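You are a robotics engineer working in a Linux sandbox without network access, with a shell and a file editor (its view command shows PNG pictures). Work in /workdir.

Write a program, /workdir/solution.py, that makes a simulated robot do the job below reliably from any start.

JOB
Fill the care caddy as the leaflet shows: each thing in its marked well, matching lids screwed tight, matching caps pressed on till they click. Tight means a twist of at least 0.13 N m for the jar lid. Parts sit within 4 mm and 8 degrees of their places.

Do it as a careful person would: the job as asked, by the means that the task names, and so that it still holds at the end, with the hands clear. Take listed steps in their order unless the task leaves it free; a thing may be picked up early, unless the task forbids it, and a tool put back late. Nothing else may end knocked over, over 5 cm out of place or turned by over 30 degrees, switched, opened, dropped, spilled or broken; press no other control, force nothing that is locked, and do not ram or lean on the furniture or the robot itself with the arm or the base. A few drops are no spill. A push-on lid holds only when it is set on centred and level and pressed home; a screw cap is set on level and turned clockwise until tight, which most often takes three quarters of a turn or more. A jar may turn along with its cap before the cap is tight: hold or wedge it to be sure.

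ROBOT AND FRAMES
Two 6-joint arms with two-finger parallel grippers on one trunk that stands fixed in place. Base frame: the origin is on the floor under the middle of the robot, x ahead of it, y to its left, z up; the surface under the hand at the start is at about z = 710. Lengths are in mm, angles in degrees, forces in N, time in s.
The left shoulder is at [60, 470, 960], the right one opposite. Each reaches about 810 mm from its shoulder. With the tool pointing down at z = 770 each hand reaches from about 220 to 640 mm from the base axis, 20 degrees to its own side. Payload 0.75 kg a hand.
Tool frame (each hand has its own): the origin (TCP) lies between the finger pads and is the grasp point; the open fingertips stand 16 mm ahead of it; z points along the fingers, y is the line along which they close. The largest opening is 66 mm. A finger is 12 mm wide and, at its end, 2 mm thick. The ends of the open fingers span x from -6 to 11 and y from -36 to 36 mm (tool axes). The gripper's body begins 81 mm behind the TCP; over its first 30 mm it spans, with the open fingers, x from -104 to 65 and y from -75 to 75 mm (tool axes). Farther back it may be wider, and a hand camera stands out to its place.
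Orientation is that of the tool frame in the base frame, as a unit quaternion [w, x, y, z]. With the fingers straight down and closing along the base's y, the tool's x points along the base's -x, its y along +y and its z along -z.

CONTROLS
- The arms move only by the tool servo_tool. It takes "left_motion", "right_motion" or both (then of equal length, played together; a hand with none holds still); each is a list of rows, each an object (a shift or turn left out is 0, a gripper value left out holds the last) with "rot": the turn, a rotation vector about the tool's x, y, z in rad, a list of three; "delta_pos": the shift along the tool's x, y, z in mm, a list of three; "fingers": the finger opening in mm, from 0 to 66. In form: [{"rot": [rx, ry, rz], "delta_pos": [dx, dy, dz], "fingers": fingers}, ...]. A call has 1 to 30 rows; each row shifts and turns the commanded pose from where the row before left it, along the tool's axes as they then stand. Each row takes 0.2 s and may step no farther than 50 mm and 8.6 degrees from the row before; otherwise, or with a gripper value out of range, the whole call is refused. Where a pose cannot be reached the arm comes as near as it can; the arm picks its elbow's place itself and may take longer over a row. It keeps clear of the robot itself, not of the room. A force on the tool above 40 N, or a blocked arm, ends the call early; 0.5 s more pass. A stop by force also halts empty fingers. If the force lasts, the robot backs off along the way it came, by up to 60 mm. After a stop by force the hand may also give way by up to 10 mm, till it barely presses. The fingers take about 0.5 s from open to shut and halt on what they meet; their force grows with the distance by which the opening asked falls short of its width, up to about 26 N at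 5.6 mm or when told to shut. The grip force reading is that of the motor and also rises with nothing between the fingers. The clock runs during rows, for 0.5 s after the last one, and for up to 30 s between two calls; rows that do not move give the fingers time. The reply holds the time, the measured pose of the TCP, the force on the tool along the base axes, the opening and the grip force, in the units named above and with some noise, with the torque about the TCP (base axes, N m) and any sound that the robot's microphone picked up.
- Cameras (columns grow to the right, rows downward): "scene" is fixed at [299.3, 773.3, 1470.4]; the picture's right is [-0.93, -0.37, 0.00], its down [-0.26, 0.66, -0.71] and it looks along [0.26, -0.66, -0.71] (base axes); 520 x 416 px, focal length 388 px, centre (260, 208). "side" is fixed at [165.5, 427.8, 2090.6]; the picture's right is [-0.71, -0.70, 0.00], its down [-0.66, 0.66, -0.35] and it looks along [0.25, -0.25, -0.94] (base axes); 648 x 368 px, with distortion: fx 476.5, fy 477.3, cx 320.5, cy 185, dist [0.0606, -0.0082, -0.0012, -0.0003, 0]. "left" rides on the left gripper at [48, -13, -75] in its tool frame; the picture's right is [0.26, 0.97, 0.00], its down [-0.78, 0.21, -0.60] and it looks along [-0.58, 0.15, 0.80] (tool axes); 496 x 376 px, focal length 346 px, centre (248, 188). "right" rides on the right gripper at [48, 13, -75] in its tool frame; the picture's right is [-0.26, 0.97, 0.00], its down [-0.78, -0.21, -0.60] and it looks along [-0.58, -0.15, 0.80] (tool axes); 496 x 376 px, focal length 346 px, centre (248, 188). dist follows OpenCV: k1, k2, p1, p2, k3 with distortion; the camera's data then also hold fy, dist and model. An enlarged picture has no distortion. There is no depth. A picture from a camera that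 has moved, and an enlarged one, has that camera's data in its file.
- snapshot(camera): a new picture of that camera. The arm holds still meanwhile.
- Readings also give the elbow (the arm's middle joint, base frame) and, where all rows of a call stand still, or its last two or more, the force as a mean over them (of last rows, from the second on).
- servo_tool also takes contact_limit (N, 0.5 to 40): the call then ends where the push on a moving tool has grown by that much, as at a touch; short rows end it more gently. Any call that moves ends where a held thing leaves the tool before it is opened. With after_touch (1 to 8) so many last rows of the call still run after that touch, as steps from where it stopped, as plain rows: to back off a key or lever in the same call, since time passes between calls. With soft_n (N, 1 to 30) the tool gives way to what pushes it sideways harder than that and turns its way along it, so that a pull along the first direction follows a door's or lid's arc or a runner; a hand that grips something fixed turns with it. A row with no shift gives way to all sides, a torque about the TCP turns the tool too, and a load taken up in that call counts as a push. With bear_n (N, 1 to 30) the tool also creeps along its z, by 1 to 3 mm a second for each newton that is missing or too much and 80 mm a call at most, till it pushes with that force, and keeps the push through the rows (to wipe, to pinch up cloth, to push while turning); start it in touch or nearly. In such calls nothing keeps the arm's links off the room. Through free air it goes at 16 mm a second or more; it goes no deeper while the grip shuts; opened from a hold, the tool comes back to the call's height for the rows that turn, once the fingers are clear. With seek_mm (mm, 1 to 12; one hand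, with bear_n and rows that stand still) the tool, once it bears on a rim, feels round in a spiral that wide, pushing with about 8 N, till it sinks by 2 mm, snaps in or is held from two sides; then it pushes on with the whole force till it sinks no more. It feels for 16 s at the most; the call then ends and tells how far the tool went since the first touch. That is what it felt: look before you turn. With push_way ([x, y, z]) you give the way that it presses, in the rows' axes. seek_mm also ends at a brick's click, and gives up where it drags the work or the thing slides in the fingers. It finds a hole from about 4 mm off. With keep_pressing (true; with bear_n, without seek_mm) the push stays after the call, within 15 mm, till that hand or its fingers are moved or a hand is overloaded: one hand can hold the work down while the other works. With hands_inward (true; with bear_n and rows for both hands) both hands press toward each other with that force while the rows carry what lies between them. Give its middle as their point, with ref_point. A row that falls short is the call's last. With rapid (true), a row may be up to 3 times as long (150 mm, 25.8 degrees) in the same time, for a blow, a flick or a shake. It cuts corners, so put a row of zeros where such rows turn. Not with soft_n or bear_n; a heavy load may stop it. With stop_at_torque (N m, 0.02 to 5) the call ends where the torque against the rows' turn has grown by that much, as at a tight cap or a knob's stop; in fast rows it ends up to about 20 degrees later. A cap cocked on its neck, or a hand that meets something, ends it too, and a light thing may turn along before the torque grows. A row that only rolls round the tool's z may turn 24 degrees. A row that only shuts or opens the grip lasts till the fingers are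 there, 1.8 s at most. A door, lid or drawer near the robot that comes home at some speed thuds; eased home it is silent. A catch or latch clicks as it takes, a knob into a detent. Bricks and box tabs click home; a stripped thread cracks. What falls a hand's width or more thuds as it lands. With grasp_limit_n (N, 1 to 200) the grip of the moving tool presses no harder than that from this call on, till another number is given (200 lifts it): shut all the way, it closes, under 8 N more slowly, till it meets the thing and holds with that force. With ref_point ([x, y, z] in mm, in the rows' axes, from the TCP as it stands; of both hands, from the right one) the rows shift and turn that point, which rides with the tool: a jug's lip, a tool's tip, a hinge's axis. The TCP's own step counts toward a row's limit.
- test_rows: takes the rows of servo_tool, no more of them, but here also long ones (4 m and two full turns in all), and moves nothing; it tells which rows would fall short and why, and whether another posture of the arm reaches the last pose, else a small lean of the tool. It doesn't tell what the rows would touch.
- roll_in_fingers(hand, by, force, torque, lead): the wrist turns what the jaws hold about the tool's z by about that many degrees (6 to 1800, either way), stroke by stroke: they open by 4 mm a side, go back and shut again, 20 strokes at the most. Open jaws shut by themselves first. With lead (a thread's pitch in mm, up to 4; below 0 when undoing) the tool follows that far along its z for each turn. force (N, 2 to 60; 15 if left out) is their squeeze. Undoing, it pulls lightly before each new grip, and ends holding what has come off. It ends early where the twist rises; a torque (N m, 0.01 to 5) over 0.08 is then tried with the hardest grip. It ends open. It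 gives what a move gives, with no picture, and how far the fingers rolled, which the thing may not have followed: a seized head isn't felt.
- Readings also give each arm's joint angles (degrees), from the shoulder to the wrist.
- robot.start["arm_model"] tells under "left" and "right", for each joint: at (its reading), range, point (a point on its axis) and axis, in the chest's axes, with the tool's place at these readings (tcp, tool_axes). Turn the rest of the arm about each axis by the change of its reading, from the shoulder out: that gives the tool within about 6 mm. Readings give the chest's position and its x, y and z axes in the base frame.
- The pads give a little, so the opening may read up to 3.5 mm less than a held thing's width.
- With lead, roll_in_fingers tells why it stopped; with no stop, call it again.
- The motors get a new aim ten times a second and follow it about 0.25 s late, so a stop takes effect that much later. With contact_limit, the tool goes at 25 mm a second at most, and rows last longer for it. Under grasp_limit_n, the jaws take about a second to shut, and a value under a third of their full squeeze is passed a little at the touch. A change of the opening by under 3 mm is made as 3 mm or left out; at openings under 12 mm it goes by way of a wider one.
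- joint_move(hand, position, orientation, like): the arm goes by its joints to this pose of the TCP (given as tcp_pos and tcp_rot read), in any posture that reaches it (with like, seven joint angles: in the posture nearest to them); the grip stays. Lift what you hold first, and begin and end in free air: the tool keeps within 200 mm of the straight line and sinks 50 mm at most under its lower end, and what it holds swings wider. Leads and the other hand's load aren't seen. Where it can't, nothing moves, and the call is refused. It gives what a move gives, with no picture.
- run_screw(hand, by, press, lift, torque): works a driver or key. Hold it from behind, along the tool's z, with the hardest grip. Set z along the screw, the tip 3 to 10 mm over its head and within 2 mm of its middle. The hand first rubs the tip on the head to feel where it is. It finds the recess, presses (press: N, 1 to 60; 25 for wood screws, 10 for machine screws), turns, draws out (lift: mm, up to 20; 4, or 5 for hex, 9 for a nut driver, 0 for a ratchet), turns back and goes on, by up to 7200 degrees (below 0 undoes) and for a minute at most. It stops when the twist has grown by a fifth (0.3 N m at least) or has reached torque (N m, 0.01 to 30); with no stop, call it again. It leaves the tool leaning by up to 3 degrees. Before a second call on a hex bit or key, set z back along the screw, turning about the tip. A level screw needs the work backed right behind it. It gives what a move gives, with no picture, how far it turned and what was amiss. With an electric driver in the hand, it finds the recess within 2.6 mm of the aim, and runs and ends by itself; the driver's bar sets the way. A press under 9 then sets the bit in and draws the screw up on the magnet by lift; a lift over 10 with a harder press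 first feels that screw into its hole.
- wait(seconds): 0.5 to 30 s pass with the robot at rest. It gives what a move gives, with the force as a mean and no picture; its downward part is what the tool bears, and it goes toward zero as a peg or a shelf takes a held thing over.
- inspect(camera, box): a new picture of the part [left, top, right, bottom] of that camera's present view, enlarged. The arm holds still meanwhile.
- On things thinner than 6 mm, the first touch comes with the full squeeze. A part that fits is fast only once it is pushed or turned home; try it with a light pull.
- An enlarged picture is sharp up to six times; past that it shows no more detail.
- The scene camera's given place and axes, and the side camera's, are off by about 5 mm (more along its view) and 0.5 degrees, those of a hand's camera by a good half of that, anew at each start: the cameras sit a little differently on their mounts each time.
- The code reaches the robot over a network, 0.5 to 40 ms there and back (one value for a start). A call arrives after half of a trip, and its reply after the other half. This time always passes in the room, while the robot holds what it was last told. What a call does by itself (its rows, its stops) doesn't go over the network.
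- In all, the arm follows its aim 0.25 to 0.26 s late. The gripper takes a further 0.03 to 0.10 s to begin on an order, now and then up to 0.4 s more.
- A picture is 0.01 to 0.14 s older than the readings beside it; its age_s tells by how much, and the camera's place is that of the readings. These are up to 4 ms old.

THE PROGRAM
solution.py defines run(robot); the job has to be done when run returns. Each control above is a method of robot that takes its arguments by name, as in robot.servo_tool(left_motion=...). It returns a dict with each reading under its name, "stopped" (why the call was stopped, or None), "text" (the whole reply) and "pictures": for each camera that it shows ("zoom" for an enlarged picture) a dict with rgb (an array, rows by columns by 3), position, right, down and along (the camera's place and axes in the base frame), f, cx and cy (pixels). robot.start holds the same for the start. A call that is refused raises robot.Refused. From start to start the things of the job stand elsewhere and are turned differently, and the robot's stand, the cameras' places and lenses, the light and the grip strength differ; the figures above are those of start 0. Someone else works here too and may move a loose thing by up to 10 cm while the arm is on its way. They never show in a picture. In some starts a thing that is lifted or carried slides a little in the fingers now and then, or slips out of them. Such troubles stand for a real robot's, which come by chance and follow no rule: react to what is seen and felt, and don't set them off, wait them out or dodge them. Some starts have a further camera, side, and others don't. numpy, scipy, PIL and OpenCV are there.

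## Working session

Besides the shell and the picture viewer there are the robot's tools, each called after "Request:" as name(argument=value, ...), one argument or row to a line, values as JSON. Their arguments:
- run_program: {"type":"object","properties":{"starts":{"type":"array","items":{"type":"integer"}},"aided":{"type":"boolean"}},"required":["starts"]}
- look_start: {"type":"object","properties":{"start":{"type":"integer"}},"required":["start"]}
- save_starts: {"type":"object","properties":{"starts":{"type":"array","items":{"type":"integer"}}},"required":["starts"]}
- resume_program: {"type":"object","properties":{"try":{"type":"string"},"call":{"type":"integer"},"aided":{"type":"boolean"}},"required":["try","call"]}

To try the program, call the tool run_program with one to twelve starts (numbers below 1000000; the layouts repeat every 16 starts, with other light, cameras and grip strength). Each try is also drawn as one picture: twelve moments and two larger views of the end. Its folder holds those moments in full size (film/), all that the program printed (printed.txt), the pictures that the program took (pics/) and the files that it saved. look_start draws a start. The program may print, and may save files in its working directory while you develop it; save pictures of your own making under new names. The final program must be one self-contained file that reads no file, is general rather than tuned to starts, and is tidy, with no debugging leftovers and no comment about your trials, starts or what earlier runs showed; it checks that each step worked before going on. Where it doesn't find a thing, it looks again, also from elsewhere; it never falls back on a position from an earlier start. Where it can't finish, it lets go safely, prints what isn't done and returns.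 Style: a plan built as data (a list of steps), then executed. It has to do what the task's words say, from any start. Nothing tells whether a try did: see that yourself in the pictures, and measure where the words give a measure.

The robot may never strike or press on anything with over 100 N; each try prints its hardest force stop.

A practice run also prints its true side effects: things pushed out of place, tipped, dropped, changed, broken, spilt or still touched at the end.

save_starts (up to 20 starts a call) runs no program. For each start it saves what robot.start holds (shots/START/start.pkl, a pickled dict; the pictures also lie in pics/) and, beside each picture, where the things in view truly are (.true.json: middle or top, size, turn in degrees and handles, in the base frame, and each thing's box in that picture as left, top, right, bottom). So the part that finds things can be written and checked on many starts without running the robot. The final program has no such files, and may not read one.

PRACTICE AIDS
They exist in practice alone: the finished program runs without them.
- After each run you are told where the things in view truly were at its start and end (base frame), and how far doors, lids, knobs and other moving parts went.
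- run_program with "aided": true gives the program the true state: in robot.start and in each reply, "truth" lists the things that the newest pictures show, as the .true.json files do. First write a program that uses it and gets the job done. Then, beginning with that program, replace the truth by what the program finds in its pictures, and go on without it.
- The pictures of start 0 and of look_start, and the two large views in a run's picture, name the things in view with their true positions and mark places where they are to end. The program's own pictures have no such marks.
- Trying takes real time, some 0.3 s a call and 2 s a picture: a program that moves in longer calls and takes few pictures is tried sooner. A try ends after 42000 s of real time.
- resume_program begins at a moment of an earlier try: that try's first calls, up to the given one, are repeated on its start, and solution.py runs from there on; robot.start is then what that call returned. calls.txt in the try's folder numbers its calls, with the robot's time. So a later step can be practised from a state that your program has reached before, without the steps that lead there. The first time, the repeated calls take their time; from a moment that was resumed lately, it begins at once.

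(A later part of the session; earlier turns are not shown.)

```bash
cd /workdir && cat src/6_plan.py src/7_looking.py
```

```text
# ---------------------------------------------------------------- choosing grasps

class Relief:
    """The height of everything on the table, as maps in which things are widened by several margins."""

    MARGINS = (1, 2, 4, 7, 11)
    CORNER, SIZE, FLOOR = np.array([0, -800]), np.array([950, 1750]), 700

    def __init__(self, solids):
        bands = []
        for shape, T in solids:
            rings = apply(T, shape.corners).reshape(len(shape.rings), -1, 3)
            for band in np.concatenate([rings[:-1], rings[1:]], 1):
                hull = cv2.convexHull(np.int32(np.round(band[:, :2] - self.CORNER)))
                bands.append((round(band[:, 2].max() - self.FLOOR), hull))
        self.maps = np.full((len(self.MARGINS), *self.SIZE[::-1]), TABLE - self.FLOOR, np.uint16)
        for height, hull in sorted(bands, key=lambda band: band[0]):
            for heights, margin in zip(self.maps, self.MARGINS):
                cv2.fillConvexPoly(heights, hull, height)
                cv2.polylines(heights, [hull], True, height, 2 * margin)

    def clearance(self, poses, points, above=2.0):
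        """For each pose, the widest margin that its points keep sideways from all they are not above."""
        counts = []
        for batch in np.array_split(poses.reshape(-1, 4, 4), 1 + poses.size // 4000):
            x, y, z = np.moveaxis(batch[:, :3, :3] @ points.T + batch[:, :3, 3:], 1, 0)
            x, y = (np.clip(np.int32(v - low + 0.5), 0, size - 1) for v, low, size in zip((x, y), self.CORNER, self.SIZE))
            counts.append((self.maps[:, y, x] < z - self.FLOOR - above).all(-1).sum(0))
        return np.r_[0, self.MARGINS][np.concatenate(counts)].reshape(poses.shape[:-2])

    def free_spots(self, radius):
        """Flat free places for setting a part down, spread over the space that both hands reach."""
        heights = self.maps[0, ::4, ::4] + self.FLOOR
        room = sum(4 * cv2.distanceTransform(np.uint8(heights == level), cv2.DIST_L2, 5) for level in (TABLE, MAT))
        y, x = 4 * np.indices(heights.shape) + self.CORNER[::-1, None, None]
        spots = set()
        for anchor in [(280, 0), (330, 0), (380, 0), *product((280, 330), (-70, 70)), *product((330,), (-170, 170, -300, 300, 420))]:
            worth = np.minimum(room, radius + 45) - 0.5 * np.hypot(x - anchor[0], y - anchor[1])
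            k = np.argmax(np.where((room > radius + 8) & (x > 255) & (x < 520), worth, -np.inf))
            spots.add((x.flat[k], y.flat[k], heights.flat[k]))
        return sorted(spots)


PAD = np.array([3.3, 0.0, 8.0])   # the middle of the pads, in the tool frame
TIPS = np.array([[-1.5, 0, 16], [9, 0, 16]])   # the corners of the fingertips
BACK, LOOK = pose([0, 0, -60]), pose([18, 0, -60])   # from a grasp: clear of the part, and with the part in full view
CLOSING = {"x": rot_z(90), "y": np.eye(3), "z": rot_x(90), "Z": rot_x(-90)}
Grasp = namedtuple("Grasp", "tool width cost")   # the tool's pose in the part's frame, and the part's width there
Hop = namedtuple("Hop", "arm grasp spin opening stop")   # stop: where the part is set down, or None for its goal


def grasps_of(shape):
    pad = PAD * [shape is not LID, 1, 1]   # a lid is turned about the wrist's own axis
    return [Grasp(pose(point, CLOSING[axis] @ rot_y(angle)) @ pose(-pad - depth * UP), width, extra + 0.15 * rank)
            for grips, depth, extra in ((shape.grips, 0, 0), (shape.nips, 4, 2))
            for rank, (axis, point, width) in enumerate(grips) for angle in range(0, 360, 5)]


def lean_of(tool):
    return np.degrees(np.arctan2(-tool[..., 2, 0], -tool[..., 2, 2]))


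class Planner:
    """Finds the next hop that takes a part toward a target: straight there, or by way of a free spot."""

    HOP_COST = 4.0

    def __init__(self, world, arms, thing, solids=None):
        self.world, self.arms, self.thing, self.shape = world, arms, thing, thing.shape
        self.relief = Relief(world.furniture() + (solids or world.solids([thing])))
        self.grasps = grasps_of(self.shape)

    def costs(self, arm, T, grasps, gaps, tilts=(np.eye(4),)):
        """For each grasp of the part at pose T: its least cost, and the part's spin and the opening for it."""
        spins = np.concatenate([tilt @ self.shape.spins for tilt in tilts])
        tools = T @ spins[:, None] @ np.array([grasp.tool for grasp in grasps])
        lean, slant = lean_of(tools), np.abs(tools[..., 2, 1])
        cost, opening = np.full(lean.shape, np.inf), np.zeros(lean.shape)
        spin, which = np.nonzero((lean > -47) & (lean < 63) & (slant < 0.45))
        tools = tools[spin, which]
        back = tools[:, None] @ np.array([*(blend(np.eye(4), BACK, share) for share in (0, 0.3, 0.6, 1)), LOOK])
        raised = tools + (pose(45 * UP) - np.eye(4))
        q, room = arm.joints_for(np.stack([tools, back[:, -2], back[:, -1], raised], 1))
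        smooth = np.ptp(q, axis=1).max(1) < 45
        base = (np.array([grasp.cost for grasp in grasps])[which] + 3 * slant[spin, which]
                + (lean[spin, which] / (25 if self.shape is LID else 45)) ** 2
                + 6 / np.maximum(room.min(1), 0.1) + (q[:, 0, 3] / 70) ** 2 + (q[:, 0, 5] / 170) ** 2)
        widths = np.array([grasp.width for grasp in grasps])[which]
        usable = smooth & (room.min(1) > 2)
        for width, gap in product(set(widths[usable]), gaps):
            these = usable & (widths == width)
            wide = min(width + 2 * gap, OPEN)
            margin = np.minimum(self.relief.clearance(back[these], hand_points(wide)).min(1), (wide - width) / 2)
            total = np.where(margin > 0, base[these] + 6 / np.maximum(margin, 1) ** 1.3, np.inf)
            at = spin[these], which[these]
            opening[at] = np.where(total < cost[at], wide, opening[at])
            cost[at] = np.minimum(cost[at], total)
        best, every = cost.argmin(0), np.arange(len(grasps))
        return cost[best, every], spins[best], opening[best, every]

    def table(self, T, *options):
        """The costs of all grasps, for one arm after the other."""
        return [np.concatenate(x) for x in zip(*(self.costs(arm, T, self.grasps, *options) for arm in self.arms))]

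    def stops(self, ways):
        """Poses in which the part may be set down on its way, with what each costs."""
        spots = self.relief.free_spots(norm(self.shape.half[:2]) if len(ways) == 1 else norm(self.shape.half))
        return [(self.shape.lying(rot_z(yaw) @ rest, spot, spot[2]), 0.0 if rest[2, 2] > 0.9 else 1.0)
                for spot in spots for rest, period in ways for yaw in range(0, max(period, 1), 30)]

    @cached_property
    def picking(self):
        """The table for taking the part up; if it stands too close to something, the fingers may tip it."""
        T, table = self.thing.T, self.table(self.thing.T, (10, 6, 3.5))
        if np.isinf(table[0].min()):
            pivot = pose([*self.thing.middle[:2], apply(T, self.shape.corners)[:, 2].max() - 12])
            tilts = [inverse(T) @ pivot @ pose(R=about(angle)) @ inverse(pivot) @ T
                     for about, angle in product((rot_x, rot_y), (-25, -16, 16, 25))]
            table = self.table(T, (10,), tilts)
        return table

    @cached_property
    def placing(self):
        return self.table(self.world.goal(self.thing), (3.5,))[0]

    @cached_property
    def detours(self):
        """The stops, what it costs to set the part down at each with each grasp, and to go on from each."""
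        ways = self.shape.rests()
        stops = self.stops(ways[:1] if self.thing.T[2, 2] > 0.7 else ways[:2 if len(ways) == 3 else 3])
        there = np.array([self.table(S, (7,))[0] + extra for S, extra in stops])
        onward = self.placing
        for _ in range(3):
            remaining = self.HOP_COST + (there + onward).min(1)
            onward = np.minimum(self.placing, (there + remaining[:, None]).min(0))
        return [S for S, _ in stops], there, remaining

    def cheapest(self, targets, costs):
        """The best hop to one of the targets, given the costs from there on for each grasp; or None."""
        picking, spins, openings = self.picking
        total = picking + np.array(costs)
        if np.isinf(total.min()):
            return None
        target, k = np.unravel_index(total.argmin(), total.shape)
        arm, grasp = self.arms[k // len(self.grasps)], self.grasps[k % len(self.grasps)]
        self.total = total.min()  #dbg
        return Hop(arm, grasp, spins[k], openings[k], targets[target])

    def next_hop(self):
        """The first hop of the cheapest way from where the part is to its goal, or None."""
        if (self.picking[0] + self.placing).min() < 2 * self.HOP_COST:
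            return self.cheapest([None], [self.placing])
        stops, there, remaining = self.detours
        return self.cheapest([None, *stops], [self.placing, *(there + remaining[:, None])])

    def hop_aside(self):
        """The best hop to a spot where the part is in nobody's way, or None."""
        stops, there, remaining = self.detours
        places = np.array(stops)[:, :2, 3]
        extra = np.minimum(remaining, 20) + 8 * np.exp(-((places[:, 1] - self.world.caddy[1, 3]) / 200) ** 2)
        extra[norm(places - self.thing.middle[:2]) < 100] = np.inf
        return self.cheapest(stops, there + extra[:, None])

    def aimed(self, arm, grasp, stop):
        """The cost of setting the part down at the stop or its goal with this grasp, and the best spin for that."""
        cost, spin, _ = self.costs(arm, self.world.goal(self.thing) if stop is None else stop, [grasp], (3.5,))
        return cost[0], spin[0]

    def best_stop(self, arm, grasp):
        """The best place for setting the part down with a grasp that was not planned."""
        stops, _, remaining = self.detours
        costs = [self.aimed(arm, grasp, stop)[0] + min(rest, 99) for stop, rest in zip(stops, remaining)]
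        if np.isinf(min(costs)):
            raise Trouble("there is no place to set it down")
        return stops[np.argmin(costs)]

    def stroke(self, arm, grasp):
        """The angles of the longest clockwise stroke through which this grasp can turn a lid on its jar."""
        angles, T = np.arange(0, 720, 5), shifted(self.world.goal(self.thing), 2 * UP)
        tools = np.array([T @ pose(R=rot_z(-angle)) @ grasp.tool for angle in angles])
        q, room = arm.joints_for(tools)
        above = arm.joints_for(tools @ LOOK)
        good = (room > 3) & (above[1] > 2) & (np.abs(above[0] - q).max(1) < 45) & (np.abs(q[:, 3]) < 75)
        good &= self.relief.clearance(tools, hand_points(grasp.width + 10)) >= 4
        good[1:] &= np.abs(np.diff(q, axis=0)).max(1) < 15
        run = max(np.split(angles, np.flatnonzero(~good)), key=len)[1:]
        spare = max(len(run) - 49, 0) // 2
        return run[spare:len(run) - spare]

    def best_stroke(self):
        """The arm, grasp and angles with which a lid is best turned further."""
        def worth(arm, grasp, angles):
            return min(len(angles), 30) - 0.4 * abs(lean_of(grasp.tool)) - 10 * grasp.cost

        grasps = [grasp for grasp in self.grasps if -15 < lean_of(grasp.tool) < 55 and grasp.tool[2, 1] == 0]
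        options = [(arm, grasp, self.stroke(arm, grasp)) for arm in self.arms for grasp in grasps]
        options = [option for option in options if len(option[2]) > 6]
        if not options:
            raise Trouble("no hand can turn it")
        return max(options, key=lambda option: worth(*option))

    def best_push(self):
        """The arm and tool pose with which the fingertips best press on the top of the part at its goal."""
        k, goal = self.placing.argmin(), self.world.goal(self.thing)
        if np.isinf(self.placing[k]):
            raise Trouble("no hand can press on it")
        arm, grasp = self.arms[k // len(self.grasps)], self.grasps[k % len(self.grasps)]
        R = (goal @ self.aimed(arm, grasp, None)[1] @ grasp.tool)[:3, :3]
        tip = TIPS[np.argmin(TIPS @ R[2])]
        return arm, pose(apply(goal, self.shape.height * UP) - R @ tip, R), tip


def best_hook(world, arms, way):
    """The arm and tool pose with which shut fingers best draw the caddy that way by an empty well."""
    relief, options = Relief(world.furniture() + world.solids([CADDY])), []
    for thing, arm, lean in product(world.things.values(), arms, (0, 10, 20)):
        if thing.well and not thing.placed and thing.shape.half[1] > 13:
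            well = world.goal(thing)
            spare = ((thing.shape.half[:2] - 12) / (np.abs(unit(way) @ well[:3, :2]) + 0.01)).min()
            tip = apply(well, (WELL_DEPTH - 10) * UP) + spare * unit(way)   # close to the wall that it is to pull
            R = pointing(heading(tip - arm.shoulder), lean)
            tool = pose(tip - R @ TIPS.mean(0), R)
            path = np.array([shifted(tool, share * way + rise * UP) for share in (0, 0.5, 1) for rise in (0, 45)])
            if arm.joints_for(path)[1].min() > 4 and relief.clearance(path, hand_points(0)).min() >= 7:
                options.append((abs(np.cross(tip - world.caddy[:3, 3], unit(way))[2]) + lean / 2, arm, tool))
    if not options:
        raise Trouble("no hand can draw the caddy")
    return min(options, key=lambda option: option[0])[1:]
# ---------------------------------------------------------------- moving about and looking

SEARCH_ORDER = [name for word in ("bottle", "jar", "lid", "cap", "red", "blue", "medium", "soft", "eraser", "white",
                                  "stiff", "black") for name in PARTS if word in name.split()]   # plainest first
SURVEY_ROWS = {"left": (0, 150, 300, 450, 600), "right": (-50, -200, -350, -480)}
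EVERYWHERE = (450, 70), (260, 620)   # the middle and the half sizes of the space that is searched
IN_PLACE = 0.27   # the least score of a part that is seen at its goal


class Scout:
    """Takes the hands safely from place to place and finds things with their cameras."""

    def __init__(self, robot):
        self.robot = robot
        self.arms = [Arm(robot, "left"), Arm(robot, "right")]
        self.calibration = Calibration(self.arms)
        self.world = World(self.calibration)
        self.caddy_lost = False   # it is no longer where it was last seen
        self.swings = (0, 20, -20)   # of the hands in a survey, in the order in which they are tried

    def travel(self, arm, goal, fingers=None):
        """Go to these joint readings by the lowest way that keeps clear of everything."""
        if self.world.mat is None:
            return arm.go(np.linspace(arm.q, goal, 9)[1:], 35, fingers=fingers)
        relief = Relief(self.world.furniture() + self.world.solids([arm.load]))
        points = hand_points(max(arm.width, fingers or 0))
        if arm.load:
            points = np.r_[points, apply(arm.grip, arm.load.shape.corners)]
        best = (-1, None)
        for height, back in product((0, 780, 810, 840, 870, 900, 940), (0, 48)):
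            ends = [arm.raised(q, max(height - arm.tool_at(q)[2, 3], 0), back) for q in (arm.q, goal)]
            across = np.linspace(*ends, 3 + int(np.abs(ends[1] - ends[0]).max() / 1.5))
            margin = relief.clearance(np.array([arm.tool_at(q) for q in across]), points, 20 if arm.load else 14).min()
            if margin >= best[0]:
                best = (margin, [*np.linspace(arm.q, ends[0], 4)[1:], *across[1:], *np.linspace(ends[1], goal, 4)[1:]])
            if margin == Relief.MARGINS[-1]:
                break
        log('travel', arm.side, height, back, best[0])  #dbg
        arm.go(best[1], 26 if arm.load else 35, fingers=fingers)

    def park(self, arm):
        goal = arm.solve(pose([230, -480 * arm.sign, 990], pointing(0)))
        if np.abs(goal - arm.q).max() > 5:
            self.travel(arm, goal, None if arm.load else OPEN)

    def withdraw(self):
        for arm in sorted(self.arms, key=lambda arm: abs(arm.tool[1, 3])):
            self.park(arm)

    def take_turn(self, arm):
        """The other arm makes room for this one."""
        self.park(self.arms[1 - self.arms.index(arm)])

    def look(self, arm):
        arm.rest()
        view = View(self.robot.snapshot(camera=arm.side)["pictures"][arm.side], arm)
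        if arm.load:
            arm.load.T = view.tool @ arm.grip
        return view

    def look_from(self, arm, q):
        self.take_turn(arm)
        self.travel(arm, q, OPEN)
        return self.look(arm)

    @staticmethod
    def viewpoints(arm, point, distances, leans, swings):
        """Joint readings, well above the table, at which the camera has the point in its free view."""
        for distance, lean, swing in product(distances, leans, swings):
            R = pointing(heading(point - arm.shoulder) + swing, lean)
            T = pose(point - R @ apply(arm.mount, distance * unit([0, -0.17, 1])), R)
            q = arm.solve(T, 5)
            if T[2, 3] > 860 and T[0, 3] < 570 and q is not None and q[2] > 30:
                yield q

    # At the start

    def find_caddy(self):
        """Search for the caddy from above, with a hand that is free."""
        best = (0, None, None)
        free = [arm for arm in self.arms if not arm.load]
        for arm, y in product(free, (50, -70, 170)):
            q = next(self.viewpoints(arm, [500, y, CADDY_TOP], [350], range(-20, 50, 5), [0]), None)
            if q is not None:
                view = self.look_from(arm, q)
                score, T = self.calibration.top.search(view, pose([510, y, CADDY_TOP]), 160, range(0, 360, 6))
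                best = max(best, (score, T, view), key=lambda found: found[0])
            if best[0] > 200 or (best[0] > 100 and y == 170):
                break
        if best[0] < 60:
            raise Trouble("the caddy was not found")
        self.calibration.restart(best[1])
        self.world.track_caddy(best[2])
        self.caddy_lost = False

    def calibrate(self, arm):
        """Look at the caddy from the places that tell most about this arm's errors."""
        calibration, views = self.calibration, []
        for k in range(12):
            spots, distances = ([0], (350, 410)) if len(views) < 2 else ((-80, 80), (200, 270, 340))
            options = [q for u in spots for q in self.viewpoints(
                arm, apply(calibration.caddy, [u, 0, 0]), distances, range(-25, 41, 10), range(-60, 61, 20) if k else [0])]
            worth = [calibration.worth(arm, q) if k else arm.tool_at(q)[2, 3] for q in options]
            view = self.look_from(arm, options[np.argsort(worth)[len(views) - k - 1]])
            if self.world.track_caddy(view):
                views.append(view)
            if len(views) == 8:
                break
        if len(views) < 5:
            raise Trouble(f"the {arm.side} arm could not be calibrated")
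        calibration.balance(arm, views)
        return views

    def survey(self, arm):
        """Pictures of this arm's side of the table."""
        views = []
        for row, y in enumerate(SURVEY_ROWS[arm.side]):
            for x in (280, 440, 590)[::1 if row % 2 else -1]:
                q = next(self.viewpoints(arm, [x, y, MAT], (370, 340), range(-25, 30, 5), self.swings), None)
                if q is not None:
                    views.append(self.look_from(arm, q))
                    self.world.track_caddy(views[-1])
        return views

    def take_stock(self):
        self.withdraw()
        self.find_caddy()
        views, wide = [], []
        for arm in self.arms:
            views += self.calibrate(arm)
            wide += self.survey(arm)
        for view in views + wide:
            view.place()
        self.world.find_mat(wide)
        for name in SEARCH_ORDER:
            if not self.find(self.world.things[name], views + wide, *EVERYWHERE, 0.12):
                self.world.things[name].lose()

    # Finding parts

    def find(self, thing, views, around, radius, least, anywhere=False):
        """Search the views for the part, lying in any way or, if need be, anywhere; returns whether it was found."""
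        best = (least, None)
        for on_caddy, (rank, way) in product((False, True)[:1 + anywhere], enumerate(thing.shape.rests())):
            score, T = self.world.search(thing, views, around, radius, way, on_caddy)
            best = max(best, (score - 0.02 * rank, T), key=lambda found: found[0])
            if best[0] > 0.3 and not anywhere:
                break
        if anywhere and best[0] < 0.48:
            score, T = self.world.search_leaning(thing, views, around, radius)
            log('leaning', best[0], score)  #dbg
            best = max(best, (0.87 * score - 0.03, T), key=lambda found: found[0])
        thing.T = best[1]
        log('find', thing.name, round(best[0], 2), None if thing.T is None else thing.middle, None if thing.T is None else thing.T[2, :3])  #dbg
        if thing.T is not None and anywhere: draw(self.world, thing, thing.T, self.world.best_views(views, thing.middle, 1)[0], 'found')  #dbg
        return thing.T is not None

    def views_of(self, place, arms, swings):
        """Pictures of a place from above, from several sides."""
        views = []
        for arm, swing in product(arms, swings):
            q = next(self.viewpoints(arm, place, (380, 340, 300), range(-15, 45, 5), (swing, swing / 2, 0)), None)
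            if q is not None:
                views.append(self.look_from(arm, q))
                self.watch_caddy(views[-1])
        return views

    def look_near(self, thing):
        """Look for a lost part around its last place, and at its goal if that is near; returns whether it is found."""
        place, goal = np.r_[thing.near[:2], MAT], self.world.goal(thing)
        arm = min(self.arms, key=lambda arm: norm(place - arm.shoulder))
        views = self.views_of(place, [arm], (-35, 0, 35))
        if views and norm((goal[:3, 3] - place)[:2]) < 80 and self.world.shows_in_place(thing, views) > IN_PLACE:
            thing.T, thing.placed = self.world.goal(thing), True
        return thing.placed or (bool(views) and self.find(thing, views, place, 140, 0.22, True))

    def look_for_lost(self):
        """Look anew for what is lost; for parts near where they were, and then everywhere from other sides."""
        if self.caddy_lost:
            self.find_caddy()
        lost = [thing for thing in self.world.things.values() if thing.T is None and not thing.sought]
        missing = [thing for thing in lost if not self.look_near(thing)]
        if missing:
            self.swings = np.roll(self.swings, 1)
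            views = [view for arm in self.arms for view in self.survey(arm)]
            for thing in missing:
                if not self.find(thing, views, *EVERYWHERE, 0.12, True):
                    print(f"{thing.name}: it is nowhere to be seen")
        for thing in lost:
            thing.sought = True

    def confirm(self, thing, view):
        """Refit a resting part to a close view, or else count it as lost."""
        self.watch_caddy(view)
        T = min(self.world.refit(thing, view) @ thing.shape.spins, key=lambda like: norm((like - thing.T)[:3, :3].ravel()))
        log('check', thing.name, self.world.shows(thing, T, [view]), self.world.last, (T - thing.T)[:3, 3], np.degrees(rot_vector(T[:3, :3] @ thing.T[:3, :3].T)))  #dbg
        draw(self.world, thing, T, view, 'check')  #dbg
        if self.world.shows(thing, T, [view]) < 0.2:
            thing.lose()
            raise Trouble(f"the {thing.name} is not where it was")
        thing.T = T

    def confirm_in_place(self, thing, view):
        """See that a part sits at its goal, or else count it as lost."""
        self.watch_caddy(view)
        if self.caddy_lost:
            raise Trouble("the caddy has moved")
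        if self.world.shows_in_place(thing, [view]) < IN_PLACE:
            thing.lose()
            raise Trouble("it does not sit in its place")

    def watch_caddy(self, view):
        if self.world.track_caddy(view) is False:
            self.caddy_lost = True
```

```bash
cd /workdir && cat src/4_views.py; cat dev/build.py dev/e9.py dev/e11.py dev/hooks.py dev/off.py
```

```text
# ---------------------------------------------------------------- pictures

def log_colour(rgb):
    """Red against green, blue against green, and brightness; exposure shifts only the last."""
    L = np.log(np.asarray(rgb, np.float32) + 10)
    return np.stack([L[..., 0] - L[..., 1], L[..., 2] - L[..., 1], L.mean(-1)], -1)


def sample(image, pixels, nearest=False):
    """Values of an image at an array of pixels; zero outside it."""
    flat = np.asarray(pixels, np.float32).reshape(-1, 2)
    rows = -(-len(flat) // 1024)
    grid = np.resize(flat, (max(rows, 1), 1024, 2)) if len(flat) > 1024 else flat[None]
    if not len(flat):
        return np.zeros(pixels.shape[:-1] + image.shape[2:], image.dtype)
    values = cv2.remap(image, grid, None, cv2.INTER_NEAREST if nearest else cv2.INTER_LINEAR)
    return values.reshape(-1, *image.shape[2:])[:len(flat)].reshape(pixels.shape[:-1] + image.shape[2:])


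class View:
    """A picture from a hand's camera, which stands where the arm's calibration puts it."""

    def __init__(self, picture, arm):
        self.raw, self.f = picture["rgb"], picture["f"]
        self.centre = np.array([picture["cx"], picture["cy"]]) - 0.5
        self.arm, self.q, self.width = arm, arm.q, arm.width
        self.develop()
        self.place()

    def develop(self):
        self.rgb, self.paints = cv2.transform(self.raw, np.diag(self.arm.gain)), {}

    def place(self):
        self.tool = self.arm.tool_at(self.q)
        self.T = self.tool @ self.arm.mount
        self.eye = self.T[:3, 3]
        self.clear = np.ones(self.rgb.shape[:2], np.uint8)
        for side in (-1, 1):
            corners = finger_corners(self.width, side, 1.5).reshape(-1, 4, 3)
            for pair in zip(corners, corners[1:]):
                self.blot(self.clear, apply(self.tool, np.concatenate(pair)))

    def blot(self, mask, points, value=0):
        """Paint the convex hull of the points into a mask."""
        P = apply(inverse(self.T), points)
        if (P[:, 2] > 2).any():
            pixels = P[:, :2] / np.maximum(P[:, 2:], 2) * self.f + self.centre
            cv2.fillConvexPoly(mask, cv2.convexHull(np.int32(np.round(np.clip(pixels, -2e4, 2e4)))), value)

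    def project(self, points):
        P = apply(inverse(self.T), points)
        return np.where(P[..., 2:] > 5, P[..., :2] / np.maximum(P[..., 2:], 5) * self.f + self.centre, -1e4)

    def sees(self, points):
        return sample(self.clear, self.project(points), True) > 0

    def across(self, points, ways):
        """Pixels of points on edges that run along ways, and the edges' normals in the picture."""
        pixels = self.project(points)
        along = unit(self.project(points + 0.1 * ways) - pixels)
        return pixels, along[..., ::-1] * [1, -1]

    def slopes(self, T, points, normals):
        """How the points of a body move along their normals in the picture as T is nudged."""
        M = inverse(self.T) @ T
        P = apply(M, points)
        pull = np.c_[normals, -np.sum(normals * P[:, :2], 1) / P[:, 2]] * self.f / P[:, 2:] @ M[:3, :3]
        return np.c_[pull, np.cross(points, pull)]

    def from_above(self, image, T, scale, half):
        """The plane z = 0 of frame T drawn flat, x to the right and y upward, scale pixels to the mm."""
        K = np.array([[self.f, 0, self.centre[0]], [0, self.f, self.centre[1]], [0, 0, 1]])
        plane = (inverse(self.T) @ T)[:3][:, [0, 1, 3]] @ [[1 / scale, 0, -half[0]], [0, -1 / scale, half[1]], [0, 0, 1]]
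        size = int(2 * half[0] * scale), int(2 * half[1] * scale)
        flat = cv2.warpPerspective(image, K @ plane, size, flags=cv2.INTER_LINEAR | cv2.WARP_INVERSE_MAP)
        flat[plane[2, 0] * np.arange(size[0]) + plane[2, 1] * np.arange(size[1])[:, None] + plane[2, 2] < 5] = 0
        return flat

    @cached_property
    def grain(self):
        """The direction of edges, as the cosine and sine of twice their normal's angle, and their strength; all times 1000."""
        L = cv2.GaussianBlur(np.log(self.rgb + np.float32(20)), (0, 0), 0.8)
        gx, gy = cv2.Sobel(L, cv2.CV_32F, 1, 0, scale=1 / 8), cv2.Sobel(L, cv2.CV_32F, 0, 1, scale=1 / 8)
        xx, xy, yy = (gx * gx).mean(2), (gx * gy).mean(2), (gy * gy).mean(2)
        G = np.stack([xx - yy, 2 * xy, xx + yy], -1) / (xx + yy + 0.025 ** 2)[..., None]
        return np.int16(1000 * cv2.GaussianBlur(G, (0, 0), 1.0))

    @cached_property
    def standout(self):
        """How much each pixel differs from its wider surroundings, from 0 to 255."""
        around = cv2.resize(cv2.medianBlur(cv2.pyrDown(self.rgb), 55), self.rgb.shape[1::-1])
        difference = (log_colour(cv2.blur(self.rgb, (3, 3))) - log_colour(around)) * np.float32([2, 2, 1])
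        return np.uint8(255 * np.clip(norm(difference) / 0.25 - 0.3, 0, 1))

    def likeness(self, paint):
        """How much each pixel looks like the paint, from 0 to 255; a shine may bleach it, and a channel may be clipped."""
        if paint not in self.paints:
            red, blue, brightness, spread = PAINTS[paint]
            rgb, ratios = np.float32(cv2.blur(self.rgb, (3, 3))), np.exp([red, 0, blue])
            clipped = rgb > 247 * np.minimum(self.arm.gain, 1)
            glare = clipped.any(-1)
            due = ((rgb[glare] + 10) / ratios).max(-1, keepdims=True) * ratios - 10
            rgb[glare] = np.where(clipped[glare], due, rgb[glare])
            L = log_colour(rgb)
            tint, seen = np.float32([red, blue]) - NEUTRAL, L[..., :2] - NEUTRAL
            share = np.clip(seen @ tint / (tint @ tint + 1e-3), 0.65, 1.25)
            off = norm(seen - share[..., None] * tint) / (0.07 + 0.08 * norm(tint))
            dim = np.maximum(np.abs(L[..., 2] - brightness) - spread, 0) / 0.15
            likeness = np.uint8(255 * np.exp(-0.5 * (off ** 2 + dim ** 2)))
            self.paints = {name: self.paints[name] for name in ("pale", "dull") if name in self.paints}
            self.paints[paint] = cv2.morphologyEx(likeness, cv2.MORPH_CLOSE, np.ones((7, 7)))   # fills lettering
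        return self.paints[paint]


def edge_offsets(view, pixels, normals, reach, contrast=None):
    """Along each normal, the offset to the best edge within reach, and that edge's strength.

    With contrast, an edge counts only as far as the colour changes that way across it.
    """
    s = np.arange(-reach - 2, reach + 2.1, 0.5)
    lines = pixels[:, None] + s[:, None] * normals[:, None]
    side = normals[:, None, ::-1] * [1, -1]
    profile = np.mean([sample(view.rgb, lines + k * side) for k in (-1, 0, 1)], 0)
    slope = gaussian_filter1d(profile, 1.5, 1, order=1)
    strength = norm(slope) if contrast is None else np.sum(slope * contrast[:, None], 2)
    peak = np.zeros(strength.shape, bool)
    peak[:, 3:-3] = (strength[:, 3:-3] >= strength[:, 2:-4]) & (strength[:, 3:-3] > strength[:, 4:-2])
    k = np.clip(np.argmax(peak * np.sqrt(np.maximum(strength, 0)) * np.exp(-0.5 * (s / reach) ** 2), 1), 1, len(s) - 2)
    i = np.arange(len(k))
    a, b, c = strength[i, k - 1], strength[i, k], strength[i, k + 1]
    offsets = s[k] + 0.25 * np.clip((a - c) / np.minimum(a - 2 * b + c, -1e-6), -1, 1)
    level = profile[i, k].mean(1) + 25
    return offsets, np.where(peak[i, k], b / level, 0)


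# ---------------------------------------------------------------- the caddy as a landmark

def loop_points(u, v, a, b, round_off, step=3.0):
    """Points and outward normals along a rectangle (less its corners), or a circle if round_off is None."""
    if round_off is None:
        angles = np.arange(0, 2 * np.pi, step / a)
        N = np.c_[np.cos(angles), np.sin(angles), 0 * angles]
        return N * a + [u, v, 0], N
    P, N = [], []
    for sign in (-1, 1):
        for x in np.linspace(round_off - a, a - round_off, 1 + int(2 * a / step)):
            P.append((u + x, v + sign * b, 0))
            N.append((0, sign, 0))
        for y in np.linspace(round_off - b, b - round_off, 1 + int(2 * b / step)):
            P.append((u + sign * a, v + y, 0))
            N.append((sign, 0, 0))
    return np.array(P, float), np.array(N, float)


class CaddyTop:
    """The wells, labels and border on the caddy's top, as edges to track and as a picture to search for."""

    HALF = np.array([178, 108])

    def __init__(self):
        drawing = np.full((8 * self.HALF[1], 8 * self.HALF[0], 3), (65, 70, 75), np.uint8)
        loops = []

        def add(kind, u, v, a, b, round_off, inside, outside=WOOD):
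            P, N = loop_points(u, v, a, b, round_off)
            loops.append((P, N, np.tile(unit(np.subtract(outside, inside)), (len(P), 1)), np.full(len(P), kind)))
            middle, half = 4 * (self.HALF + [u, -v]), 4 * np.array([a, b])
            if round_off is None:
                cv2.circle(drawing, np.int32(middle), int(half[0]), inside, -1)
            else:
                cv2.rectangle(drawing, np.int32(middle - half), np.int32(middle + half), inside, -1)

        add("border", 0, 0, 168, 98, 14, WOOD, (70, 70, 70))
        for part in PARTS.values():
            if part.well:
                (u, v), (a, b) = part.well, part.shape.half[:2] + WELL_PLAY
                add("well", u, v, a, b, None if part.shape.round else 3, (90, 60, 28))
                add("label", u, v - b - 7.2, {BOTTLE: 22, DAUBER: 16}.get(part.shape, 23), 4.5, 1.5,
                    LABEL_PAINT[part.colour])
        self.points, self.normals, self.contrast, self.kind = (np.concatenate(x) for x in zip(*loops))
        small = cv2.resize(drawing, None, fx=0.125, fy=0.125, interpolation=cv2.INTER_AREA)
        self.pattern = self.details(small, np.ones(small.shape[:2], np.float32))

    @staticmethod
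    def details(rgb, valid):
        F, valid = log_colour(rgb) * np.float32([1, 1, 0.7]), valid.astype(np.float32)
        around = cv2.GaussianBlur(F * valid[..., None], (0, 0), 5) / (cv2.GaussianBlur(valid, (0, 0), 5)[..., None] + 1e-3)
        return np.clip(F - around, -0.4, 0.4) * valid[..., None]

    def search(self, view, T, reach, turns):
        """The pose of the top, within reach of T and turned by one of turns, that best fits the picture."""
        best = (-np.inf, T)
        for turn in turns:
            C = T @ pose(R=rot_z(turn))
            half = self.HALF + reach
            flat = view.from_above(view.rgb, C, 0.5, half)
            valid = view.from_above(view.clear * 255, C, 0.5, half) > 250
            _, score, _, at = cv2.minMaxLoc(cv2.matchTemplate(self.details(flat, valid), self.pattern, cv2.TM_CCORR))
            if score > best[0]:
                best = (score, C @ pose([2 * at[0] - reach, reach - 2 * at[1], 0]))
        return best

    def edges(self, view, T):
        """The edge points as the eye sees them, and how far each can be trusted."""
        eye = apply(inverse(T), view.eye)
        toward = np.sum((eye - self.points) * self.normals, 1)
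        well, P = self.kind == "well", self.points.copy()
        P[well] += np.where(toward[well, None] > eye[2], WELL_BEVEL * self.normals[well], -WELL_BEVEL * UP)
        return P, np.where(well, 0.3, 1.0) * ((self.kind != "border") | (toward < 0))

    def fit(self, view, T, reaches, prior, hidden):
        """Refine the pose of the top; returns it, what the picture tells of it, and how many edges showed and were met."""
        start, zoom = T, view.f / 346
        points, trust = self.edges(view, T)
        use = (trust > 0) & view.sees(apply(T, points))
        use[use] = ~hidden(apply(T, points[use]))
        if use.sum() < 25:
            return T, np.zeros((6, 6)), 0, 0
        points, trust, out, contrast = points[use], trust[use], self.normals[use], self.contrast[use]
        for reach in reaches:
            pixels, normals = view.across(apply(T, points), np.cross(out, UP) @ T[:3, :3].T)
            normals *= np.sign(np.sum((view.project(apply(T, points + 0.1 * out)) - pixels) * normals, 1))[:, None]
            offsets, strength = edge_offsets(view, pixels, normals, reach * zoom, contrast)
            found = pixels + offsets[:, None] * normals
            for _ in range(3):
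                miss = np.sum((found - view.project(apply(T, points))) * normals, 1) / zoom
                weight = trust * (strength > 0.012) / (1 + (5 * miss / reach) ** 2) * 0.5
                J = view.slopes(T, points, normals) / zoom
                H = J.T @ (J * weight[:, None])
                T = nudged(T, np.linalg.solve(H + prior, J.T @ (weight * miss) - prior @ step_between(start, T)))
        met = (np.abs(miss) < 0.8) & (strength > 0.012)
        return T, H, len(met), met.sum()


class Calibration:
    """A Kalman filter over both arms' errors and the caddy's place, fed with views of the caddy."""

    ARM_DOUBT = np.r_[4, 4, 2, 1, 0.6, 0.6, 3, 2, 4, 2.5, 2.5, 2.5, np.radians([0.3] * 3)]
    MODEL_DOUBT = np.r_[0.3, 0.3, 0.4, np.radians([0.07] * 3)]

    def __init__(self, arms):
        self.arms, self.top = arms, CaddyTop()
        self.place = None   # x, y and yaw of the caddy
        self.P = np.diag(np.r_[self.ARM_DOUBT, self.ARM_DOUBT, 0, 0, 0] ** 2)

    @property
    def caddy(self):
        return pose([*self.place[:2], CADDY_TOP], rot_z(self.place[2]))

    def restart(self, T):
        self.place = np.array([T[0, 3], T[1, 3], heading(T[:3, 0])])
        self.P[30:], self.P[:, 30:] = 0, 0
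        self.loosen(25, 6)

    def loosen(self, shift, turn):
        self.P[30:, 30:] += np.diag(np.square([shift, shift, turn]))

    def slopes(self, arm, q):
        """How the caddy's pose as the arm's camera sees it changes with the filter's state, and its own scatter."""
        C, camera = self.caddy, arm.tool_at(q) @ arm.mount
        _, points, axes = arm.chain(q + arm.errors[3:9])
        here, R, degree = C[:3, 3], camera[:3, :3], math.radians(1)
        shift = np.r_[np.eye(3), np.zeros((3, 3))]
        joints = np.r_[np.cross(axes, here - points - arm.errors[:3]).T, axes.T] * degree
        mount = np.c_[shift @ R, np.r_[np.cross(R.T, here - camera[:3, 3]).T, R]]
        J, first = np.zeros((6, 33)), 15 * self.arms.index(arm)
        J[:, first:first + 15] = -np.c_[shift, joints, mount]
        J[0, 30], J[1, 31], J[5, 32] = 1, 1, degree
        own = np.kron(np.eye(2), C[:3, :3].T)
        scatter = own @ mount * self.MODEL_DOUBT
        return own @ J, scatter @ scatter.T

    def worth(self, arm, q):
        """How much a view of the caddy from there would tell; nothing if it is too slanted."""
        if unit((arm.tool_at(q) @ arm.mount - self.caddy)[:3, 3])[2] < 0.55:
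            return 0.0
        J, scatter = self.slopes(arm, q)
        return np.linalg.slogdet(J @ self.P @ J.T + scatter)[1] - np.linalg.slogdet(scatter)[1]

    def update(self, view, hidden):
        """Use a view of the caddy; returns whether it is where it was thought to be, or None if too little shows."""
        J, scatter = self.slopes(view.arm, view.q)
        doubt = J @ self.P @ J.T + scatter
        T, spread = self.caddy, math.sqrt(np.trace(doubt[:2, :2]) + 120 ** 2 * doubt[5, 5])
        if spread > 8:
            T = self.top.search(view, T, 60, range(-12, 13, 2))[1]
        if spread > 3:
            prior, reaches, least = np.linalg.inv(9 * doubt), (14, 10, 8, 6, 4, 3, 2, 2), 150 if spread > 8 else 70
        else:
            prior, reaches, least = np.linalg.inv(4 * doubt), (6, 4, 3, 2, 2), 30
        T, H, shown, met = self.top.fit(view, T, reaches, prior, hidden)
        self.last = (shown, met)  #dbg
        if met < max(0.6 * shown, least):
            return None if 0.6 * shown < least else False
        noise = np.linalg.inv(H + 1e-3 * prior) + scatter
        start = self.state
        seen = inverse(view.T) @ T
        for _ in range(3):
            J = self.slopes(view.arm, view.q)[0]
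            miss = step_between(self.caddy, view.T @ seen) + J @ (self.state - start)
            S = J @ self.P @ J.T + noise
            gain = self.P @ J.T @ np.linalg.inv(S)
            self.state = start + gain @ miss
            view.place()
        surprise = miss @ np.linalg.solve(S, miss)
        self.last = (shown, met, surprise)  #dbg
        if surprise > 40:
            self.state = start
            view.place()
            return False
        self.P = self.P - gain @ S @ gain.T
        return True

    def balance(self, arm, views):
        """Set a camera's gains by the mat, which is the bluer half of what lies around the caddy."""
        ring = apply(self.caddy, loop_points(0, 0, *CADDY.half[:2] + 24, 0)[0] + (MAT - CADDY_TOP) * UP)
        seen = np.concatenate([sample(cv2.blur(view.raw, (5, 5)), view.project(ring[view.sees(ring)])) for view in views])
        blue = (seen[:, 2] + 5.0) / (seen[:, 0] + 5.0)
        arm.gain = MAT_PAINT / trim_mean(seen[blue >= np.median(blue)], 0.3)
        for view in views:
            view.develop()

    @property
    def state(self):
        return np.r_[self.arms[0].errors, self.arms[1].errors, self.place]

    @state.setter
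    def state(self, x):
        self.arms[0].errors, self.arms[1].errors, self.place = x[:15], x[15:30], x[30:]
import glob,sys,shutil
s='\n\n'.join(open(f).read().rstrip('\n')+'\n' for f in sorted(glob.glob('/workdir/src/*.py')))
h=open('/workdir/dev/hooks.py').read()
open('/workdir/dev/sol.py','w').write(s+'\n\n'+h)
if sys.argv[1:]==['final']: open('/workdir/solution.py','w').write(''.join(l for l in s.splitlines(True) if not l.rstrip().endswith('#dbg')))
elif sys.argv[1:]: open('/workdir/solution.py','w').write(s+'\n\n'+h+'\n\n'+(f'RESUME=({sys.argv[2]!r},{sys.argv[3]})' if sys.argv[2:] else 'RESUME=None')+'\n'+open(sys.argv[1]).read())
print(len(s.splitlines()),'lines')
def run(robot):
    job=begin(robot,RESUME)
    if RESUME or job.attempt("taking stock", job.take_stock):
        job.work(PLAN)
    job.attempt("withdrawing", job.withdraw)
    print("Not done: " + ", ".join(job.undone) if job.undone else "The caddy is filled.")
import random
DROPS=[4]
_travel=Scout.travel
def travel(self,arm,goal,fingers=None):
    if arm.load and DROPS[0] and not self.troubled and random.random()<0.14:
        DROPS[0]-=1
        def follow(route,**kw):
            del arm.follow
            arm.follow(route[:max(1,int(len(route)*random.uniform(.15,1)))],**kw)
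            log('FORCED DROP',arm.load.name,(arm.tool@arm.grip)[:3,3])
            arm.set_fingers(arm.width+8);arm.set_fingers(0);arm.stopped='forced drop';return False
        arm.follow=follow
    return _travel(self,arm,goal,fingers)
Scout.travel=travel
def run(robot):
    random.seed(int(robot.start['pictures']['left']['rgb'].sum()))
    job=begin(robot,RESUME)
    if RESUME or job.attempt("taking stock", job.take_stock):
        job.work(PLAN)
    job.attempt("withdrawing", job.withdraw)
    print("Not done: " + ", ".join(job.undone) if job.undone else "The caddy is filled.")
import pickle, time, os
np.set_printoptions(precision=2, suppress=True, linewidth=200, legacy='1.25')
class Spy:
    """counts calls, keeps the last truth"""
    def __init__(s, robot, n=0): s.r=robot; s.start=robot.start; s.Refused=robot.Refused; s.n=n; s.truth=None; s.t=0
    def __getattr__(s, name):
        def call(**kw):
            rep=getattr(s.r,name)(**kw); s.n+=1
            s.t=rep.get('time_s',s.t)
            if rep.get('truth'): s.truth=rep['truth']
            if rep.get('stopped'): log('STOPPED',name,rep['stopped'])
            for l in rep['text'].splitlines():
                if l.startswith('heard'): log('SOUND',l,rep.get('heard'))
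            return rep
        return call
SPY=None
def log(*a):
    with open('log.txt','a') as f: print(f'[{SPY.n if SPY else 0} {SPY.t if SPY else 0:.0f}]',*[round(float(x),2) if isinstance(x,(float,np.floating)) else np.array(x) if isinstance(x,tuple) else x for x in a],file=f)
def trace(tag,arm,target,*a):
    T=arm.tool@arm.grip
    log('  ',tag,'off',(T-target)[:3,3],'rot',np.degrees(rot_vector(T[:3,:3]@target[:3,:3].T)),'F',arm.force,'M',arm.moment,'lag',arm.lag,'w',arm.width,*a)
def draw(world,thing,T,view,tag):
    if SPY is None: return
    _,_,px,_=world.outline(thing,T,view); im=np.ascontiguousarray(view.rgb[...,::-1]).copy()
    for p in px: cv2.circle(im,np.int32(np.round(p)),0,(0,255,255),-1)
    cv2.putText(im,f'{SPY.n} {thing.name} {tag}',(4,14),0,.5,(255,255,255))
    os.makedirs('d',exist_ok=True); cv2.imwrite(f'd/{SPY.n:04d}_{tag}.jpg',im,[1,90])
    pickle.dump(dict(name=thing.name,T=T,tag=tag,side=view.arm.side,q=view.q,width=view.width,rgb=view.raw,f=view.f,centre=view.centre,state=world.calibration.state,
        given=view.arm.given_mount,gain=view.arm.gain,things={k:t.T for k,t in world.things.items()},mat=world.mat,truth=SPY.truth,grip=view.arm.grip),open(f'd/{SPY.n:04d}_{tag}.pkl','wb'))
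def save(job,tag=''):
    c=job.calibration
    pickle.dump(dict(state=c.state,P=c.P,mat=job.world.mat,things={k:(t.T,t.done) for k,t in job.world.things.items()},
        arms=[(a.gain,a.lag,a.given_mount,a.load and a.load.name,a.grip,a.reply) for a in job.arms]),open(f'state{SPY.n}.pkl','wb'))
    log('SAVE',SPY.n,tag)
def begin(robot,resume=None):
    """resume=(try,call)"""
    global SPY
    SPY=Spy(robot,resume[1] if resume else 0)
    if not resume: return Job(SPY)
    d=pickle.load(open(f'/workdir/runs/{resume[0]}/state{resume[1]}.pkl','rb'))
    SPY.start=pickle.load(open('/workdir/shots/0/start.pkl','rb')); job=Job(SPY)
    job.caddy_lost=False;job.drawn=True;job.calibration.state=d['state'];job.calibration.P=d['P'];job.world.mat=d['mat']
    for k,(T,done) in d['things'].items(): job.world.things[k].T=T;job.world.things[k].done=job.world.things[k].placed=done
    for a,(cast,lag,mount,load,grip,reply) in zip(job.arms,d['arms']):
        a.gain,a.lag,a.given_mount,a.load,a.grip=(cast if len(cast)==3 else np.ones(3)),lag,mount,load and job.world.things[load],grip
        a.read(robot.start if a.side+'_tcp_pos' in robot.start else reply)
    return job
import sys,pickle,time,json,glob,os
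sys.path.insert(0,'/workdir/dev')
from sol import *
from mont import mont
np.set_printoptions(precision=2, suppress=True, linewidth=170)
class Fake:
    def __init__(s,start): s.start=start
def load(n):
    run=f'011_start{n}' if n<8 else f'012_start{n}'
    start,log,state=pickle.load(open(f'/workdir/runs/{run}/log.pkl','rb'))
    r=Fake(start);arms=[Arm(r,'left'),Arm(r,'right')];views=[];cal=Calibration(arms);cal.state=state
    for side,q,w,pic,tag in log:
        a=arms[side=='right'];a.q=q;a.width=w;views.append(View(pic,a));views[-1].tag=tag
    for a in arms: cal.balance(a,[v for v in views if v.arm is a and v.tag=='cal'])
    for v in views: v.develop()
    return r,arms,cal,views
def truth(n):
    out={}
    for f in sorted(glob.glob(f'/workdir/shots/{n}/pics/*.true.json')):
        for t in json.load(open(f))['things']:
            out[(t['name'],tuple(t.get('centre',t.get('top'))))]=t
    return list(out.values())
_r=None
def stored(f):
    """world, thing, view, record of a pickled overlay"""
    global _r
    _r=_r or Fake(pickle.load(open('/workdir/shots/0/start.pkl','rb')));arms=[Arm(_r,'left'),Arm(_r,'right')];cal=Calibration(arms)
    d=pickle.load(open(f,'rb'));cal.state=d['state'];a=arms[d['side']=='right'];a.q=d['q'];a.width=d['width'];a.given_mount=d['given'];a.gain=d.get('gain',np.ones(3));a.grip=d['grip']
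    w=World(cal);w.mat=d['mat']
    for k,T in d['things'].items(): w.things[k].T=T
    return w,w.things[d['name']],View(dict(rgb=d['rgb'],f=d['f'],cx=d['centre'][0]+.5,cy=d['centre'][1]+.5),a),d
def survey(run):
    """arms, calibration and the first views of a run, from its saved pictures"""
    global _r
    from PIL import Image
    _r=_r or Fake(pickle.load(open('/workdir/shots/0/start.pkl','rb')));arms=[Arm(_r,'left'),Arm(_r,'right')];cal=Calibration(arms)
    d=pickle.load(open(min(glob.glob(f'{run}/state*.pkl'),key=lambda f:int(f.split('state')[-1][:-4])),'rb'))
    for a,x in zip(arms,d['arms']): a.given_mount=x[2]
    lines=open(f'{run}/log.txt').read().split('] find ')[0].splitlines()
    n=sum(' caddy ' in l for l in lines)
    files=sorted((f for f in glob.glob(f'{run}/pics/*.json') if not f.endswith('true.json') and '/000_' not in f),key=lambda f:int(os.path.basename(f).split('_')[0]))
    last=[l for l in lines if ' caddy ' in l][-1]; place=np.array([float(x) for x in last.split('[')[-1].strip(' ]').split()])
    recs=[]
    for f in files[:n]:
        p=json.load(open(f));p['rgb']=np.array(Image.open(f[:-4]+'png').convert('RGB'));a=arms['right' in os.path.basename(f)]
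        recs.append((a,a.joints_for(camera_pose(p)@inverse(a.given_mount))[0],p))
    cal.state=np.r_[d['state'][:30],place];views=[]
    for a,q,p in recs: a.q=q;a.width=66;views.append(View(p,a))
    for a in arms:
        mine=[v for v in views if v.arm is a]
        for k,v in enumerate(mine): v.tag='cal' if k<(9 if a.side=='left' else 8) else 'wide'
        cal.balance(a,[v for v in mine if v.tag=='cal'])
    for v in views: v.develop()
    return arms,cal,views,d
def state(run,call):
    """world and arms of a saved state"""
    global _r
    _r=_r or Fake(pickle.load(open('/workdir/shots/0/start.pkl','rb')));arms=[Arm(_r,'left'),Arm(_r,'right')];cal=Calibration(arms)
    d=pickle.load(open(f'/workdir/runs/{run}/state{call}.pkl','rb'));cal.state=d['state'];w=World(cal);w.mat=d['mat']
    for k,(T,done) in d['things'].items(): t=w.things[k];t.T=T;t.done=t.placed=done
    return w,arms
def plan_map(w,out,marks=()):
    r=Relief(w.furniture()+w.solids());h=np.clip((r.maps[0].astype(float)-10)*1.8,0,255).astype(np.uint8)
    im=cv2.applyColorMap(h,cv2.COLORMAP_TURBO)
    for p in marks: cv2.circle(im,(int(p[0]),int(p[1])+800),4,(255,255,255),-1)
    cv2.imwrite(out,im[200:1600,100:800].transpose(1,0,2)[::-1,::-1])
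```

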